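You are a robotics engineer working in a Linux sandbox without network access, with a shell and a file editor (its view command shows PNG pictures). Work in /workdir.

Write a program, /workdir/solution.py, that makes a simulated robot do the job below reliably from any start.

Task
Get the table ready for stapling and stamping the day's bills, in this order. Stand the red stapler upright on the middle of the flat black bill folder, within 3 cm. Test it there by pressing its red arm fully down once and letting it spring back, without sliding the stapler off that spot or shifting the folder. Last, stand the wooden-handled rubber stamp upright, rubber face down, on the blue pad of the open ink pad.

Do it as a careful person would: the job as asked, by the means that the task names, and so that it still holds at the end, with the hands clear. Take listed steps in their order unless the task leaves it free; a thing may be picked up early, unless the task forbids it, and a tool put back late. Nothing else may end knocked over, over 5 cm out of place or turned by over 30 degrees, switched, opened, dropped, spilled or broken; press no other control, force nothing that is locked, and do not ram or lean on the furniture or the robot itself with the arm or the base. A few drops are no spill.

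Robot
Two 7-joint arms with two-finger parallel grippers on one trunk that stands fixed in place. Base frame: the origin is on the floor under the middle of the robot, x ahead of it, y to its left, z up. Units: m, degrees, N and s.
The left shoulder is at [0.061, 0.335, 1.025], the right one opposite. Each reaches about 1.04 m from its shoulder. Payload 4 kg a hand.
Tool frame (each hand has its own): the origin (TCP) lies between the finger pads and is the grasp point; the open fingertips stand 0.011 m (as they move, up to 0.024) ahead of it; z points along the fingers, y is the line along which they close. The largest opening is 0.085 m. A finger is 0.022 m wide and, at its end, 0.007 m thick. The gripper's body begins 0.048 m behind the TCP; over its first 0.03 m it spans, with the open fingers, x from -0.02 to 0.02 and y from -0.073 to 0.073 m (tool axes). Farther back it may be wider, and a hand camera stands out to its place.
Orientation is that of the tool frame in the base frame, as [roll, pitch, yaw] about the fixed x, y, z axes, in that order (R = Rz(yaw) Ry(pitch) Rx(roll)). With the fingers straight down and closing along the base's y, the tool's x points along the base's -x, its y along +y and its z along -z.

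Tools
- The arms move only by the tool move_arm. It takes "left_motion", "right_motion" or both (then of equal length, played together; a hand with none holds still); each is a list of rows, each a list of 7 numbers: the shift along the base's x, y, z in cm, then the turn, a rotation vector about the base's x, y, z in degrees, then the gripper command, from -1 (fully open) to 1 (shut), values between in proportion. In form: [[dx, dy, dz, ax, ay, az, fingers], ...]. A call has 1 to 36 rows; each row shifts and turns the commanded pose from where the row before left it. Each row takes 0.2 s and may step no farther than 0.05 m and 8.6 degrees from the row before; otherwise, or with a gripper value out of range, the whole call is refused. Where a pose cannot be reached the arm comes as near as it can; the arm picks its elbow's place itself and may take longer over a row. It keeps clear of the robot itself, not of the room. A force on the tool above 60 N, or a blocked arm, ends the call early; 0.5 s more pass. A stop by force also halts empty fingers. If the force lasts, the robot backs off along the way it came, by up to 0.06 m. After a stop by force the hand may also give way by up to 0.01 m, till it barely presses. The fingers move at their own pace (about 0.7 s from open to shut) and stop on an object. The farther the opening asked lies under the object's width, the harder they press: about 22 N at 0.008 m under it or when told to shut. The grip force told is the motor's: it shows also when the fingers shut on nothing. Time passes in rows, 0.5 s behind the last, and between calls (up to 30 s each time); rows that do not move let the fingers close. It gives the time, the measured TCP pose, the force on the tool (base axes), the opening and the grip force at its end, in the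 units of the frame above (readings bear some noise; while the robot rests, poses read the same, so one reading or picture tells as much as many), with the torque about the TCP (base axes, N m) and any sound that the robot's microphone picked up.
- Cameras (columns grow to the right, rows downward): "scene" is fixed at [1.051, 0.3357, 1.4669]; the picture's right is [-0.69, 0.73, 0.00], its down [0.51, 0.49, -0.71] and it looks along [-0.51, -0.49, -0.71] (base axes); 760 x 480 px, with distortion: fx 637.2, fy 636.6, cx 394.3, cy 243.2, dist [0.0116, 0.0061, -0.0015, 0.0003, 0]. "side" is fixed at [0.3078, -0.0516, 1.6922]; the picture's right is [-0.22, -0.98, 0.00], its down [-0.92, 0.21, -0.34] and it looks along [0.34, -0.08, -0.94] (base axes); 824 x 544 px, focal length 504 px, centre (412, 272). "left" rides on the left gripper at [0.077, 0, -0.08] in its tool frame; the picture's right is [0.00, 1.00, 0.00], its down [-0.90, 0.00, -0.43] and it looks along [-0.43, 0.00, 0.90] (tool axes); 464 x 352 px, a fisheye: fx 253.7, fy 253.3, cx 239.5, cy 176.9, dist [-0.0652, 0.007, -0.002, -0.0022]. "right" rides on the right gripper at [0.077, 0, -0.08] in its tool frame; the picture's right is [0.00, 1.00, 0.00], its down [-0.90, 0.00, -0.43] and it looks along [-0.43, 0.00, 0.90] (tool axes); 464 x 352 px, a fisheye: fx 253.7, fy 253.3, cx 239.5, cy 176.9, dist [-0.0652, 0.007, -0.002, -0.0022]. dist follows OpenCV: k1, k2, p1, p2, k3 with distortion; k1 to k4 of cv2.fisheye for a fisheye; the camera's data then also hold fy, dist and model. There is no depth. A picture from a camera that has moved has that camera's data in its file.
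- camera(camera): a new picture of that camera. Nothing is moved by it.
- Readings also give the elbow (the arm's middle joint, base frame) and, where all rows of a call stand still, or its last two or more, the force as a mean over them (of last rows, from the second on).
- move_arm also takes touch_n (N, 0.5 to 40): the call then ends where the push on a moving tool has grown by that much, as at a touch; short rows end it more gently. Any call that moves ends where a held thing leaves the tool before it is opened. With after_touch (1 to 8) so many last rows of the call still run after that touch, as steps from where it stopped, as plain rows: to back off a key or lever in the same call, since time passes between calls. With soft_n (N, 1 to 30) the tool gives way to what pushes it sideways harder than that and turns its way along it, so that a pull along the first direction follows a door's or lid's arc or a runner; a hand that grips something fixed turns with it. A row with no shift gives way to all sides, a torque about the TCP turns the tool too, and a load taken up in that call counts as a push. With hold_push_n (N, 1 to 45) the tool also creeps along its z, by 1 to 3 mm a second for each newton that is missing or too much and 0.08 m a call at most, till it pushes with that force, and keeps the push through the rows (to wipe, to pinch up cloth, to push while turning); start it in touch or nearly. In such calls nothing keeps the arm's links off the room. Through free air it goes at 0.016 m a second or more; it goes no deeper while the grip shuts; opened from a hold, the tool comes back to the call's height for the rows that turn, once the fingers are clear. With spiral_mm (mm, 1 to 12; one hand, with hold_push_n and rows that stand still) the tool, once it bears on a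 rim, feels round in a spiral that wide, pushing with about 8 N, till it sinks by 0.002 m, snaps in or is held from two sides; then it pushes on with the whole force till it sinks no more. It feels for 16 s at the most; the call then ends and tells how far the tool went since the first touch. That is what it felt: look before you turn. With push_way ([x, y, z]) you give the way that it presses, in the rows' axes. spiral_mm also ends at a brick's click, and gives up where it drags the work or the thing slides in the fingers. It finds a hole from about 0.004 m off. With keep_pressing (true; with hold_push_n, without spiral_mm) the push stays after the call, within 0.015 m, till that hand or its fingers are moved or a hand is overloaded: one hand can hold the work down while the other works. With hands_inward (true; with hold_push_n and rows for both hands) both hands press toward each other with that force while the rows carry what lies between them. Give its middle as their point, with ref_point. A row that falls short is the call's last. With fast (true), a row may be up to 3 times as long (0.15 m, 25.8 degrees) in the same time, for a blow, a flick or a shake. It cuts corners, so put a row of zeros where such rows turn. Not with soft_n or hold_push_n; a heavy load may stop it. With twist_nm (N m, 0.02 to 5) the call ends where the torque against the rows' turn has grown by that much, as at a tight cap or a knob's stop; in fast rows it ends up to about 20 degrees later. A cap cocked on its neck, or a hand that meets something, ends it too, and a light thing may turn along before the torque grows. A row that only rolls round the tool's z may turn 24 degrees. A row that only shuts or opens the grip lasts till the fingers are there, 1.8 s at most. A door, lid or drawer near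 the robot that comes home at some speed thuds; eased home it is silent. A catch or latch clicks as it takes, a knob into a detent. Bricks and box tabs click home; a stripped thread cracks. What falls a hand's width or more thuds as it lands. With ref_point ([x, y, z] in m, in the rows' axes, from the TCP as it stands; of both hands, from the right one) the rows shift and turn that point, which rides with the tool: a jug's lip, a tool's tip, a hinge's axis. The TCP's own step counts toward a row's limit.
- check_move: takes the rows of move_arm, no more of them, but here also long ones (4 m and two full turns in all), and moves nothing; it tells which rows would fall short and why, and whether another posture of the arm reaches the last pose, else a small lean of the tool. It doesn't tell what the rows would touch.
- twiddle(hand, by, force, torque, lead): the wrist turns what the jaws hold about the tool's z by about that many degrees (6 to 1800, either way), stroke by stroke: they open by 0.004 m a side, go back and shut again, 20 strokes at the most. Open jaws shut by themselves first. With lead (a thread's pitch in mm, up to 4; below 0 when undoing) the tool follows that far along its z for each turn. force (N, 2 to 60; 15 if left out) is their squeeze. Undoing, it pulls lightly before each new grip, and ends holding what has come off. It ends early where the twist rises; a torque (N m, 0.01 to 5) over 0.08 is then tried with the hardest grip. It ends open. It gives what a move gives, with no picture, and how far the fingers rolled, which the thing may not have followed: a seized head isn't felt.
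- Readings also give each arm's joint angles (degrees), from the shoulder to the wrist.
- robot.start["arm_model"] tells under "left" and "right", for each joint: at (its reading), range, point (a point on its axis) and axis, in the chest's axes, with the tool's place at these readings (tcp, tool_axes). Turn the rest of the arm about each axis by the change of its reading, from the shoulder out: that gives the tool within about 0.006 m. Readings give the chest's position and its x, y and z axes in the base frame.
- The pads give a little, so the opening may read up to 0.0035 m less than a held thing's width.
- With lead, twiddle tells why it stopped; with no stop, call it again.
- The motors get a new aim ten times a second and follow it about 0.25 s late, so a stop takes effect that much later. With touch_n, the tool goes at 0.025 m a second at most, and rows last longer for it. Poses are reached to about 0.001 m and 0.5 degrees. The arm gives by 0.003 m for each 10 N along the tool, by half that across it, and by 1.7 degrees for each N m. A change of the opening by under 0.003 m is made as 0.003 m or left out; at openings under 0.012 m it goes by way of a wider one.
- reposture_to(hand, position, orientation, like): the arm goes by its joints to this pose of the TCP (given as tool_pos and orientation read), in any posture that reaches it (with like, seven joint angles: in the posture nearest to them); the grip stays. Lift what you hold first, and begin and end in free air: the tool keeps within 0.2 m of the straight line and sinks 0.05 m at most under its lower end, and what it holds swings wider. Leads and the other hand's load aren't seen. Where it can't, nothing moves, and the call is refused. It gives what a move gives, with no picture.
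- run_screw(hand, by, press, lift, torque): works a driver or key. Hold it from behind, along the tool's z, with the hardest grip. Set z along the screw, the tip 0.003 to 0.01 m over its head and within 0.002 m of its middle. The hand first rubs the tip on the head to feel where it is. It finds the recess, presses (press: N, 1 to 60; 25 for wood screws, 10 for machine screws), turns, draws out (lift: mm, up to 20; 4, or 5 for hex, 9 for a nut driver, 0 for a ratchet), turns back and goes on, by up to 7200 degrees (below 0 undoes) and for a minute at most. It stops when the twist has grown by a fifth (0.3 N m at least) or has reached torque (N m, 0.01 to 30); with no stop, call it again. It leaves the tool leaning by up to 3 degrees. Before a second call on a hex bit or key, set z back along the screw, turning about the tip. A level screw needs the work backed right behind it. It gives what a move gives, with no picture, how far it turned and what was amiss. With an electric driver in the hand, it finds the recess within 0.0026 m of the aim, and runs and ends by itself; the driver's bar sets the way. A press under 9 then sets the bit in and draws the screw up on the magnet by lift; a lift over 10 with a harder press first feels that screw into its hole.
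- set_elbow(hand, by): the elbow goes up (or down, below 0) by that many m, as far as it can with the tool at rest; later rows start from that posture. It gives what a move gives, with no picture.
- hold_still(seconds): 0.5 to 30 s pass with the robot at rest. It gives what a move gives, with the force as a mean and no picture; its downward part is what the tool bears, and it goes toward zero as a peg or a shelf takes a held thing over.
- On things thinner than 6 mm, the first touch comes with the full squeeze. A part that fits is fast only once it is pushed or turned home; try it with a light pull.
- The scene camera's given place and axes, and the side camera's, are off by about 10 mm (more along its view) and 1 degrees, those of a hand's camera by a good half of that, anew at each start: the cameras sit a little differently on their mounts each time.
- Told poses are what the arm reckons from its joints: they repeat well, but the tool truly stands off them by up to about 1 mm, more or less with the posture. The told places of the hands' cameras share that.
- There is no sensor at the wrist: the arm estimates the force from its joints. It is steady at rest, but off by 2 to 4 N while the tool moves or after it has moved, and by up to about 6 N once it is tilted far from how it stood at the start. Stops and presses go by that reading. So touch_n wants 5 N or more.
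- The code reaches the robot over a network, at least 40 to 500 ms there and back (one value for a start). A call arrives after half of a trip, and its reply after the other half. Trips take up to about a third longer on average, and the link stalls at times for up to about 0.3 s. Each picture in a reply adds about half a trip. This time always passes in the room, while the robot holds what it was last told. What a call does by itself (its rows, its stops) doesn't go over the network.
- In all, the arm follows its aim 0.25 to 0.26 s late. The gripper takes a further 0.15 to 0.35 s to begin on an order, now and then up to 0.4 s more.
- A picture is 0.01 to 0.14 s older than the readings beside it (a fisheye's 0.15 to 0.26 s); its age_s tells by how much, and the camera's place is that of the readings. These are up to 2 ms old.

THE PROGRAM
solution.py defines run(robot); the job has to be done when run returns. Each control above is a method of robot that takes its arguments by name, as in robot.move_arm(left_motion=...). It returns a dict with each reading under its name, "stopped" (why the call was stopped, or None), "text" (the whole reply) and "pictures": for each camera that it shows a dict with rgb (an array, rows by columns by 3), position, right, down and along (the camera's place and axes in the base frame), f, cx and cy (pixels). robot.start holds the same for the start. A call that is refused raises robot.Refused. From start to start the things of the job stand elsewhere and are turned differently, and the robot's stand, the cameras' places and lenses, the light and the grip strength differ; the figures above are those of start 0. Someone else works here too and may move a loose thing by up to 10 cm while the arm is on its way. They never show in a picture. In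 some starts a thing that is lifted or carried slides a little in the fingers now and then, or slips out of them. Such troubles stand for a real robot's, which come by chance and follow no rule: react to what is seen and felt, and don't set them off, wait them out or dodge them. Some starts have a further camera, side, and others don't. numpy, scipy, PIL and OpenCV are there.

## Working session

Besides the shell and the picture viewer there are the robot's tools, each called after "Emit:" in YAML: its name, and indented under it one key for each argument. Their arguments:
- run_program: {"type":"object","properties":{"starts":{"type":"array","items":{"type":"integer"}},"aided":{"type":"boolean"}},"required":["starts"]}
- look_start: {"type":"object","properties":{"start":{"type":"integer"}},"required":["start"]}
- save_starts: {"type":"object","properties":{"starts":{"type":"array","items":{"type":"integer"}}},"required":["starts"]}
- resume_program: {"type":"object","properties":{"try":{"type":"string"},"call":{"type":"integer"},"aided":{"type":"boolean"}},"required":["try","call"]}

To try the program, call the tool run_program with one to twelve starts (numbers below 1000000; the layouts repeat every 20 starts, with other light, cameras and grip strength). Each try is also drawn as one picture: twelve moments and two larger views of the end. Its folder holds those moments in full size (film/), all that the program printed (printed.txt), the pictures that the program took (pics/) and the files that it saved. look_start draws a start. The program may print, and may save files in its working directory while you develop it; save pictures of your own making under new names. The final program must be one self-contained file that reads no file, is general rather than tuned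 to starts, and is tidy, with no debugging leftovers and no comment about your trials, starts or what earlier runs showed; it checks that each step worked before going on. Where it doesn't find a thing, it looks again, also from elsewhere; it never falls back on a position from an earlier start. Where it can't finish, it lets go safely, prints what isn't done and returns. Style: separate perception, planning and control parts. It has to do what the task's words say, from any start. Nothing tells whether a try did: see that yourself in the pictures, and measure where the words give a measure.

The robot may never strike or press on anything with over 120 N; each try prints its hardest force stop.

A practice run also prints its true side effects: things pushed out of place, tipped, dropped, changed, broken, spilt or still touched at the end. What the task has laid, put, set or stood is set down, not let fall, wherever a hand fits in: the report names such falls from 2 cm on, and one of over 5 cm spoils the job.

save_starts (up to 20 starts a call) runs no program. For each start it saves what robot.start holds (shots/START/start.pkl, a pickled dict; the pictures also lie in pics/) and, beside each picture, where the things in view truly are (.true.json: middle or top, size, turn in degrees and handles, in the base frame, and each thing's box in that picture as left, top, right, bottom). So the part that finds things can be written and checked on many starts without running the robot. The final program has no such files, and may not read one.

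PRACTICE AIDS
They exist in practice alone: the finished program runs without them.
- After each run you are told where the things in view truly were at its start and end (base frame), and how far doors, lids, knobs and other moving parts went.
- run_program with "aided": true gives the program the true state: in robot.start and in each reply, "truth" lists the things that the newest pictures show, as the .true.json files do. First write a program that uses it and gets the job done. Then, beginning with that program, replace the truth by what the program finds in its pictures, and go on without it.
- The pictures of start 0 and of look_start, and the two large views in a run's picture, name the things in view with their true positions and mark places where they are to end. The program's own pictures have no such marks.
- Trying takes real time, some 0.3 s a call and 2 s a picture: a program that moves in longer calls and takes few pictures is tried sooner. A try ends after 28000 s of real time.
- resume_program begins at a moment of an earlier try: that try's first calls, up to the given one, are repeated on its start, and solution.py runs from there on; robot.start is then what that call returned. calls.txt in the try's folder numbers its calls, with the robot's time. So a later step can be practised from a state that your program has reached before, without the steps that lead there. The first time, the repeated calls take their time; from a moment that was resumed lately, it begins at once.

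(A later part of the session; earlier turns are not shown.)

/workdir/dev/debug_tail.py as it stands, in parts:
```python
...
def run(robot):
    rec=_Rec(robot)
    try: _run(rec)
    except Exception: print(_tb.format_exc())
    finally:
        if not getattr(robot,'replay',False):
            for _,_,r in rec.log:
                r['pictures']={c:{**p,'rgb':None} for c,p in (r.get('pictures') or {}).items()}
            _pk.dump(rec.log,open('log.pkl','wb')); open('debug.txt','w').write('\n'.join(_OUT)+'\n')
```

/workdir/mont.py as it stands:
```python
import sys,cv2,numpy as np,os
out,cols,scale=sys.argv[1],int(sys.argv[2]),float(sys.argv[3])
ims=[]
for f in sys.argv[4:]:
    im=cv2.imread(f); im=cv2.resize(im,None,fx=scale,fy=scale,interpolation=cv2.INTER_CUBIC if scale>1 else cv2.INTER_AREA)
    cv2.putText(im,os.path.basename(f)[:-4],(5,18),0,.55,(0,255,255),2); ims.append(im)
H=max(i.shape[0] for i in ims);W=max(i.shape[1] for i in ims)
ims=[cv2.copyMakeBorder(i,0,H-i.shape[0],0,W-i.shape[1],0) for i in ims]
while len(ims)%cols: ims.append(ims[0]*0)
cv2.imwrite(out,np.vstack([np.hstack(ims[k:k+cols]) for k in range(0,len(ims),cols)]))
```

Emit:
run_program:
  starts: [0,1,2,3,4,5,6,7]
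  aided: true

```text
start 0: the program ran to its end; ended at 433 s after 230 calls; force stops 0; side effects: none; picture: runs/007_start0/film.png
truly, at the start (base frame, m): stapler middle [0.731, -0.01, 0.766], turned -90.0 degrees; bill folder middle [0.506, -0.1, 0.756], turned -176.0 degrees; stapler arm middle [0.731, -0.011, 0.791], turned to -0.0 degrees (shut 0.0, open 9.0); rubber stamp middle [0.746, -0.123, 0.789], turned -171.0 degrees; ink pad top [0.903, -0.137, 0.764], turned 93.0 degrees; napkin dispenser middle [0.656, -0.285, 0.817], turned 166.0 degrees; small potted tree middle [0.696, -0.405, 0.892], turned -180.0 degrees; ink pad middle [0.867, -0.139, 0.758], turned 93.0 degrees
truly, at the end (base frame, m): stapler middle [0.505, -0.102, 0.778], turned -86.0 degrees; bill folder middle [0.507, -0.101, 0.756], turned -176.0 degrees; stapler arm middle [0.505, -0.103, 0.803], turned to -0.0 degrees (shut 0.0, open 9.0); rubber stamp middle [0.765, -0.047, 0.789], turned -90.0 degrees; ink pad top [0.903, -0.137, 0.764], turned 93.0 degrees; small potted tree middle [0.696, -0.405, 0.892], turned -180.0 degrees; napkin dispenser middle [0.656, -0.285, 0.817], turned 166.0 degrees
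truly, parts that move: stapler arm turns from 0 (shut) to 9 (open) degrees: -0 at the start, -0 to 9 on the way, -0 at the end
Setback: the ink pad is not under the stamp.
Setback: the ink pad is not under the stamp.
Setback: the ink pad is not under the stamp.
Setback: the ink pad is not under the stamp.
Setback: the ink pad is not under the stamp.
Setback: the ink pad is not under the stamp.
Setback: the ink pad is not under the stamp.
Not done: standing the stamp on the ink pad.

start 1: the program ran to its end; ended at 374 s after 228 calls; force stops 0; side effects: none; picture: runs/007_start1/film.png
truly, at the start (base frame, m): stapler middle [0.684, 0.093, 0.766], turned -45.0 degrees; bill folder middle [0.589, -0.129, 0.756], turned -131.0 degrees; stapler arm middle [0.685, 0.092, 0.791], turned to -0.0 degrees (shut 0.0, open 9.0); rubber stamp middle [0.704, -0.022, 0.789], turned -92.0 degrees; ink pad top [0.892, 0.053, 0.764], turned 144.0 degrees; napkin dispenser middle [0.826, -0.154, 0.817], turned -149.0 degrees
truly, at the end (base frame, m): stapler middle [0.592, -0.126, 0.778], turned -41.0 degrees; bill folder middle [0.59, -0.131, 0.756], turned -131.0 degrees; stapler arm middle [0.593, -0.127, 0.803], turned to -0.0 degrees (shut 0.0, open 9.0); rubber stamp middle [0.742, 0.053, 0.789], turned -32.0 degrees; ink pad top [0.892, 0.053, 0.764], turned 144.0 degrees
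truly, parts that move: stapler arm turns from 0 (shut) to 9 (open) degrees: -0 at the start, -0 to 9 on the way, -0 at the end
Setback: the ink pad is not under the stamp.
Setback: the ink pad is not under the stamp.
Setback: the ink pad is not under the stamp.
Setback: the ink pad is not under the stamp.
Setback: the ink pad is not under the stamp.
Setback: the ink pad is not under the stamp.
Setback: the ink pad is not under the stamp.
Not done: standing the stamp on the ink pad.

start 2: the program ran to its end; ended at 165 s after 83 calls; force stops 0; side effects: none; picture: runs/007_start2/film.png
truly, at the start (base frame, m): stapler middle [0.626, 0.04, 0.766], turned -90.0 degrees; bill folder middle [0.401, -0.05, 0.756], turned -176.0 degrees; stapler arm middle [0.626, 0.038, 0.791], turned to -0.0 degrees (shut 0.0, open 9.0); rubber stamp middle [0.747, -0.015, 0.789], turned 117.0 degrees; ink pad top [0.746, -0.114, 0.764], turned 180.0 degrees; small potted tree middle [0.591, -0.355, 0.892], turned 180.0 degrees; napkin dispenser middle [0.551, -0.235, 0.817], turned 166.0 degrees; ink pad middle [0.746, -0.15, 0.758], turned 180.0 degrees
truly, at the end (base frame, m): stapler middle [0.402, -0.051, 0.778], turned -87.0 degrees; bill folder middle [0.402, -0.051, 0.756], turned -176.0 degrees; stapler arm middle [0.402, -0.053, 0.803], turned to -0.0 degrees (shut 0.0, open 9.0); rubber stamp middle [0.748, -0.113, 0.803], turned 172.0 degrees; ink pad top [0.746, -0.114, 0.764], turned 180.0 degrees; small potted tree middle [0.591, -0.355, 0.892], turned 180.0 degrees; napkin dispenser middle [0.551, -0.235, 0.817], turned 166.0 degrees
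truly, parts that move: stapler arm turns from 0 (shut) to 9 (open) degrees: -0 at the start, -0 to 9 on the way, -0 at the end
The job is done.

start 3: the program ran to its end; ended at 244 s after 142 calls; force stops 0; side effects: none; picture: runs/007_start3/film.png
truly, at the start (base frame, m): stapler middle [0.55, 0.004, 0.766], turned -90.0 degrees; bill folder middle [0.378, -0.112, 0.756], turned 91.0 degrees; stapler arm middle [0.55, 0.002, 0.791], turned to -0.0 degrees (shut 0.0, open 9.0); rubber stamp middle [0.748, -0.083, 0.789], turned -18.0 degrees; ink pad top [0.652, -0.168, 0.764], turned -179.0 degrees; small potted tree middle [0.515, -0.391, 0.892], turned 180.0 degrees; napkin dispenser middle [0.475, -0.271, 0.817], turned 166.0 degrees; ink pad middle [0.653, -0.204, 0.758], turned -179.0 degrees
truly, at the end (base frame, m): stapler middle [0.38, -0.111, 0.778], turned -104.0 degrees; bill folder middle [0.378, -0.113, 0.756], turned 91.0 degrees; stapler arm middle [0.379, -0.112, 0.803], turned to -0.0 degrees (shut 0.0, open 9.0); rubber stamp middle [0.748, -0.083, 0.789], turned -18.0 degrees; ink pad top [0.652, -0.168, 0.764], turned -179.0 degrees; small potted tree middle [0.515, -0.391, 0.892], turned 180.0 degrees; napkin dispenser middle [0.475, -0.271, 0.817], turned 166.0 degrees
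truly, parts that move: stapler arm turns from 0 (shut) to 9 (open) degrees: -0 at the start, -0 to -0 on the way, -0 at the end
Setback: the stapler is not between the fingers.
Setback: the stapler has moved.
Setback: the stapler's arm went down by 6% of its stroke.
Setback: the stapler's arm went down by 8% of its stroke.
Setback: the stapler's arm went down by 9% of its stroke.
Setback: the stapler's arm went down by 9% of its stroke.
Setback: the stapler's arm went down by 9% of its stroke.
Setback: the stapler's arm went down by 6% of its stroke.
Not done: testing the stapler; checking the stapler's place; standing the stamp on the ink pad.

start 4: the program ran to its end; ended at 62 s after 28 calls; force stops 0; side effects: stapler arm is still touched; picture: runs/007_start4/film.png
truly, at the start (base frame, m): stapler middle [0.574, 0.04, 0.766], turned -90.0 degrees; bill folder middle [0.349, -0.05, 0.756], turned -176.0 degrees; stapler arm middle [0.574, 0.039, 0.791], turned to -0.0 degrees (shut 0.0, open 9.0); rubber stamp middle [0.678, -0.023, 0.789], turned -155.0 degrees; ink pad top [0.652, -0.132, 0.764], turned -166.0 degrees; napkin dispenser middle [0.499, -0.235, 0.817], turned 166.0 degrees; small potted tree middle [0.539, -0.355, 0.892], turned -180.0 degrees; ink pad middle [0.661, -0.167, 0.758], turned -166.0 degrees
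truly, at the end (base frame, m): stapler middle [0.346, -0.049, 0.8], turned -86.0 degrees; bill folder middle [0.349, -0.05, 0.756], turned -176.0 degrees; stapler arm middle [0.347, -0.051, 0.825], turned to -0.0 degrees (shut 0.0, open 9.0); rubber stamp middle [0.678, -0.023, 0.789], turned -155.0 degrees; ink pad top [0.652, -0.132, 0.764], turned -166.0 degrees; napkin dispenser middle [0.499, -0.235, 0.817], turned 166.0 degrees; small potted tree middle [0.539, -0.355, 0.892], turned -180.0 degrees; ink pad middle [0.661, -0.167, 0.758], turned -166.0 degrees
truly, parts that move: stapler arm turns from 0 (shut) to 9 (open) degrees: -0 at the start, -0 to -0 on the way, -0 at the end
Setback: the bill folder is not under the stapler.
Traceback (most recent call last):
  File "solution.py", line 1543, in run
    try: _run(rec)
         ~~~~^^^^^
  File "solution.py", line 1490, in run
    Job(robot).run()
    ~~~~~~~~~~~~~~^^
  File "solution.py", line 1481, in run
    while steps and self.persist(steps[0][1]):
                    ~~~~~~~~~~~~^^^^^^^^^^^^^
  File "solution.py", line 1470, in persist
    self.recover()
    ~~~~~~~~~~~~^^
  File "solution.py", line 1529, in g
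    t=_tm.process_time(); r=f(self,*a,**k)
                            ~^^^^^^^^^^^^^
  File "solution.py", line 1398, in recover
    self.set_aside(self.planner.spare_spots(kind, hand.pose[:3, 3]))
    ~~~~~~~~~~~~~~^^^^^^^^^^^^^^^^^^^^^^^^^^^^^^^^^^^^^^^^^^^^^^^^^^
  File "solution.py", line 1529, in g
    t=_tm.process_time(); r=f(self,*a,**k)
                            ~^^^^^^^^^^^^^
  File "solution.py", line 1385, in set_aside
    carry, goal = self.planner.best_carry(self.hand.state, *self.load, spots)
                  ~~~~~~~~~~~~~~~~~~~~~~~^^^^^^^^^^^^^^^^^^^^^^^^^^^^^^^^^^^^
  File "solution.py", line 1529, in g
    t=_tm.process_time(); r=f(self,*a,**k)
                            ~^^^^^^^^^^^^^
  File "solution.py", line 1016, in best_carry
    places = np.array([goal for goal, _ in goals]) @ np.linalg.inv(held)
             ~~~~~~~~~~~~~~~~~~~~~~~~~~~~~~~~~~~~~~^~~~~~~~~~~~~~~~~~~~~
ValueError: matmul: Input operand 1 has a mismatch in its core dimension 0, with gufunc signature (n?,k),(k,m?)->(n?,m?) (size 4 is different

start 5: the program ran to its end; ended at 83 s after 37 calls; force stops 0; side effects: stapler tipped; picture: runs/007_start5/film.png
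truly, at the start (base frame, m): stapler middle [0.6, 0.042, 0.766], turned -90.0 degrees; bill folder middle [0.375, -0.048, 0.756], turned -176.0 degrees; stapler arm middle [0.6, 0.04, 0.791], turned to -0.0 degrees (shut 0.0, open 9.0); rubber stamp middle [0.581, -0.099, 0.789], turned 82.0 degrees; ink pad top [0.734, -0.023, 0.764], turned 178.0 degrees; small potted tree middle [0.565, -0.353, 0.892], turned 180.0 degrees; napkin dispenser middle [0.525, -0.233, 0.817], turned 166.0 degrees; ink pad middle [0.733, -0.059, 0.758], turned 178.0 degrees
truly, at the end (base frame, m): stapler middle [0.501, 0.022, 0.769], turned -87.0 degrees; bill folder middle [0.375, -0.048, 0.756], turned -176.0 degrees; stapler arm middle [0.476, 0.019, 0.768], turned to -0.0 degrees (shut 0.0, open 9.0); rubber stamp middle [0.581, -0.099, 0.789], turned 82.0 degrees; ink pad top [0.734, -0.023, 0.764], turned 178.0 degrees; small potted tree middle [0.565, -0.353, 0.892], turned 180.0 degrees; napkin dispenser middle [0.525, -0.233, 0.817], turned 166.0 degrees
truly, parts that move: stapler arm turns from 0 (shut) to 9 (open) degrees: -0 at the start, -0 to -0 on the way, -0 at the end
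Setback: the left hand did not finish a move: stopped in row 7 (left hand): the held thing left the tool; the commanded pose is now the measured one.
Setback: no hand can reach the stapler.
Setback: no hand can reach the stapler.
Setback: no hand can reach the stapler.
Setback: no hand can reach the stapler.
Setback: no hand can reach the stapler.
Setback: no hand can reach the stapler.
Not done: standing the stapler on the folder; testing the stapler; checking the stapler's place; standing the stamp on the ink pad.

start 6: the program ran to its end; ended at 67 s after 29 calls; force stops 0; side effects: stapler arm is still touched; picture: runs/007_start6/film.png
truly, at the start (base frame, m): stapler middle [0.67, 0.09, 0.766], turned -45.0 degrees; bill folder middle [0.596, -0.201, 0.756], turned 50.0 degrees; stapler arm middle [0.671, 0.089, 0.791], turned to -0.0 degrees (shut 0.0, open 9.0); rubber stamp middle [0.655, -0.008, 0.789], turned -85.0 degrees; ink pad top [0.863, 0.066, 0.764], turned -135.0 degrees
truly, at the end (base frame, m): stapler middle [0.598, -0.199, 0.8], turned -55.0 degrees; bill folder middle [0.596, -0.201, 0.756], turned 50.0 degrees; stapler arm middle [0.598, -0.2, 0.825], turned to -0.0 degrees (shut 0.0, open 9.0); rubber stamp middle [0.655, -0.008, 0.789], turned -85.0 degrees; ink pad top [0.863, 0.066, 0.764], turned -135.0 degrees; napkin dispenser middle [0.811, -0.158, 0.817], turned -149.0 degrees; small potted tree middle [0.924, -0.214, 0.892], turned -135.0 degrees; ink pad middle [0.889, 0.041, 0.758], turned -135.0 degrees
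truly, parts that move: stapler arm turns from 0 (shut) to 9 (open) degrees: -0 at the start, -0 to -0 on the way, -0 at the end
Setback: the bill folder is not under the stapler.
Traceback (most recent call last):
  File "solution.py", line 1543, in run
    try: _run(rec)
         ~~~~^^^^^
  File "solution.py", line 1490, in run
    Job(robot).run()
    ~~~~~~~~~~~~~~^^
  File "solution.py", line 1481, in run
    while steps and self.persist(steps[0][1]):
                    ~~~~~~~~~~~~^^^^^^^^^^^^^
  File "solution.py", line 1470, in persist
    self.recover()
    ~~~~~~~~~~~~^^
  File "solution.py", line 1529, in g
    t=_tm.process_time(); r=f(self,*a,**k)
                            ~^^^^^^^^^^^^^
  File "solution.py", line 1398, in recover
    self.set_aside(self.planner.spare_spots(kind, hand.pose[:3, 3]))
    ~~~~~~~~~~~~~~^^^^^^^^^^^^^^^^^^^^^^^^^^^^^^^^^^^^^^^^^^^^^^^^^^
  File "solution.py", line 1529, in g
    t=_tm.process_time(); r=f(self,*a,**k)
                            ~^^^^^^^^^^^^^
  File "solution.py", line 1385, in set_aside
    carry, goal = self.planner.best_carry(self.hand.state, *self.load, spots)
                  ~~~~~~~~~~~~~~~~~~~~~~~^^^^^^^^^^^^^^^^^^^^^^^^^^^^^^^^^^^^
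  File "solution.py", line 1529, in g
    t=_tm.process_time(); r=f(self,*a,**k)
                            ~^^^^^^^^^^^^^
  File "solution.py", line 1016, in best_carry
    places = np.array([goal for goal, _ in goals]) @ np.linalg.inv(held)
             ~~~~~~~~~~~~~~~~~~~~~~~~~~~~~~~~~~~~~~^~~~~~~~~~~~~~~~~~~~~
ValueError: matmul: Input operand 1 has a mismatch in its core dimension 0, with gufunc signature (n?,k),(k,m?)->(n?,m?) (size 4 is different

start 7: the program ran to its end; ended at 187 s after 83 calls; force stops 0; side effects: none; picture: runs/007_start7/film.png
truly, at the start (base frame, m): stapler middle [0.55, 0.053, 0.766], turned -90.0 degrees; bill folder middle [0.325, -0.037, 0.756], turned -176.0 degrees; stapler arm middle [0.55, 0.051, 0.791], turned to -0.0 degrees (shut 0.0, open 9.0); rubber stamp middle [0.467, -0.032, 0.789], turned 107.0 degrees; ink pad top [0.624, -0.2, 0.764], turned 2.0 degrees; small potted tree middle [0.515, -0.342, 0.892], turned 180.0 degrees; napkin dispenser middle [0.475, -0.222, 0.817], turned 166.0 degrees; ink pad middle [0.623, -0.165, 0.758], turned 2.0 degrees
truly, at the end (base frame, m): stapler middle [0.318, -0.037, 0.778], turned -86.0 degrees; bill folder middle [0.325, -0.037, 0.756], turned -176.0 degrees; stapler arm middle [0.318, -0.039, 0.803], turned to -0.0 degrees (shut 0.0, open 9.0); rubber stamp middle [0.629, -0.194, 0.803], turned -175.0 degrees; ink pad top [0.624, -0.2, 0.764], turned 2.0 degrees; small potted tree middle [0.515, -0.342, 0.892], turned 180.0 degrees; napkin dispenser middle [0.475, -0.222, 0.817], turned 166.0 degrees
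truly, parts that move: stapler arm turns from 0 (shut) to 9 (open) degrees: -0 at the start, -0 to 9 on the way, -0 at the end
The job is done.
```

```bash
cd /workdir && ls runs/007_start5; head -n 110 runs/007_start5/debug.txt | cut -c1-210
```

```text
calls.txt
film
film.png
pics
printed.txt
solution.pyhead: cannot open 'runs/007_start5/debug.txt' for reading: No such file or directory
```

View /workdir/runs/007_start5/film.png

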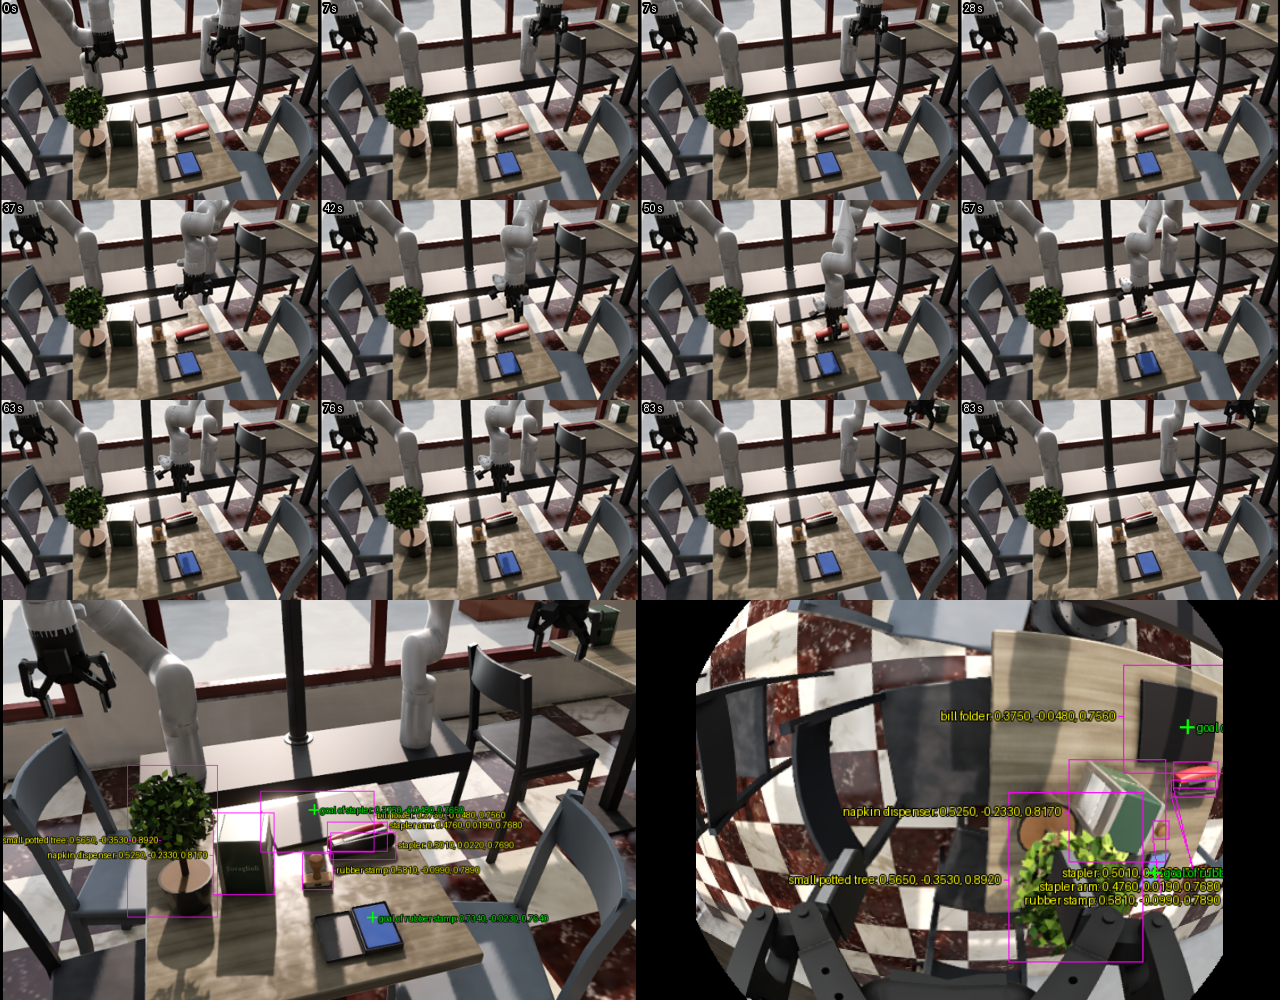

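```bash
cd /workdir && grep -n "pkl\|open(" runs/003_start17/solution.py explib.py; ls -la runs/003_start17 runs/007_start2 . ; cat runs/007_start2/printed.txt; find / -name "debug.txt" -mmin -120 2>/dev/null | head
```

```text
runs/003_start17/solution.py:26:    def save(s): pickle.dump(s.log,open('log.pkl','wb'))
explib.py:26:    def save(s): pickle.dump(s.log,open('log.pkl','wb'))
.:
total 200
drwxr-xr-x  9 agent agent  4096 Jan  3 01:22 .
drwxr-xr-x 22 root  root   4096 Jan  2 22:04 ..
-rwxr-xr-x  1 agent agent   278 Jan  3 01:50 build.sh
drwxr-xr-x  2 agent agent  4096 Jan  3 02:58 dev
-rw-r--r--  1 agent agent  1627 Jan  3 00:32 explib.py
-rw-r--r--  1 agent agent 72319 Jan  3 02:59 lib.py
-rw-r--r--  1 agent agent   599 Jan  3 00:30 mont.py
drwxr-xr-x  2 agent agent  4096 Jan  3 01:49 my
drwxr-xr-x  2 agent agent  4096 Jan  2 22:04 pics
drwxr-xr-x 13 agent agent  4096 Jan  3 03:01 runs
drwxr-xr-x 62 agent agent  4096 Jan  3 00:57 shots
-rw-r--r--  1 agent agent 76388 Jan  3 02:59 solution.py
drwxr-xr-x  2 agent agent  4096 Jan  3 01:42 src
drwxr-xr-x  3 agent agent  4096 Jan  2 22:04 start0
-rw-r--r--  1 agent agent   600 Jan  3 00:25 tab.py

runs/003_start17:
total 19896
drwxr-xr-x  4 agent agent     4096 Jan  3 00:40 .
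drwxr-xr-x 13 agent agent     4096 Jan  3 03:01 ..
-rw-r--r--  1 agent agent     2206 Jan  1  1970 calls.txt
drwxr-xr-x  2 agent agent     4096 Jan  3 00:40 film
-rw-r--r--  1 agent agent  1794132 Jan  1  1970 film.png
-rw-r--r--  1 agent agent 18529009 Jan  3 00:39 log.pkl
drwxr-xr-x  2 agent agent     4096 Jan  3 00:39 pics
-rw-r--r--  1 agent agent    18282 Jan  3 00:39 printed.txt
-rw-r--r--  1 agent agent     3458 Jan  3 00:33 solution.py

runs/007_start2:
total 1908
drwxr-xr-x  4 agent agent    4096 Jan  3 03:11 .
drwxr-xr-x 13 agent agent    4096 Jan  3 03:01 ..
-rw-r--r--  1 agent agent    1540 Jan  1  1970 calls.txt
drwxr-xr-x  2 agent agent    4096 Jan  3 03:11 film
-rw-r--r--  1 agent agent 1849476 Jan  1  1970 film.png
drwxr-xr-x  2 agent agent    4096 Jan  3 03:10 pics
-rw-r--r--  1 agent agent      17 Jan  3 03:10 printed.txt
-rw-r--r--  1 agent agent   76388 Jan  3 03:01 solution.py
The job is done.
```

```bash
cd /workdir && sed -i "s/if not getattr(robot,'replay',False):/if not _ECHO:/" dev/debug_tail.py; for s in 0 1 3 4 5 6; do echo $s $(ls runs/007_start$s/pics | grep png | head -34 | tr '\n' ' '); done
```

```text
0 000_left.png 000_right.png 000_scene.png 000_side.png 003_left.png 004_right.png 007_scene.png 008_side.png 010_left.png 013_left.png 016_left.png 018_left.png 021_left.png 024_left.png 026_left.png 029_left.png 034_left.png 037_left.png 040_left.png 049_left.png 050_left.png 053_left.png 079_left.png 083_right.png 086_right.png 088_right.png 091_right.png 093_right.png 098_right.png 101_right.png 104_right.png 106_right.png 114_right.png 117_right.png
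1 000_left.png 000_right.png 000_scene.png 000_side.png 003_left.png 004_right.png 007_scene.png 008_side.png 010_left.png 013_left.png 016_left.png 018_left.png 021_left.png 023_left.png 029_left.png 032_left.png 035_left.png 044_left.png 045_left.png 047_left.png 076_left.png 079_left.png 081_left.png 084_left.png 089_left.png 092_left.png 095_left.png 097_left.png 104_left.png 107_left.png 109_left.png 111_left.png 116_left.png 120_left.png
3 000_left.png 000_right.png 000_scene.png 000_side.png 003_left.png 004_right.png 007_scene.png 008_side.png 010_left.png 013_left.png 016_left.png 018_left.png 021_left.png 023_left.png 029_left.png 032_left.png 035_left.png 037_left.png 040_left.png 045_left.png 048_left.png 051_left.png 059_left.png 060_left.png 063_left.png 064_left.png 067_left.png 083_left.png 085_left.png 101_left.png 103_left.png 119_left.png 121_left.png 136_left.png
4 000_left.png 000_right.png 000_scene.png 000_side.png 003_left.png 004_right.png 007_scene.png 008_side.png 010_left.png 013_left.png 016_left.png 018_left.png 021_left.png 024_left.png 029_left.png 032_left.png 035_left.png
5 000_left.png 000_right.png 000_scene.png 000_side.png 003_left.png 004_right.png 007_scene.png 008_side.png 010_left.png 013_left.png 016_left.png 018_left.png 021_left.png 024_left.png 029_left.png 032_left.png 039_left.png 040_left.png 041_left.png 042_left.png 044_left.png 045_left.png
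6 000_left.png 000_right.png 000_scene.png 000_side.png 003_left.png 004_right.png 007_scene.png 008_side.png 010_left.png 013_left.png 016_left.png 018_left.png 021_left.png 025_left.png 030_left.png 034_left.png 037_left.png
```

```bash
cd /workdir && R=runs/007_start; python3 mont.py my/m.png 4 0.9 ${R}0/pics/104_right.png ${R}1/pics/095_left.png ${R}4/pics/035_left.png ${R}6/pics/037_left.png ${R}3/pics/023_left.png ${R}3/pics/029_left.png ${R}3/pics/059_left.png ${R}3/pics/067_left.png ${R}5/pics/024_left.png ${R}5/pics/032_left.png ${R}5/pics/039_left.png ${R}5/pics/013_left.png
```

```text
(no output)
```

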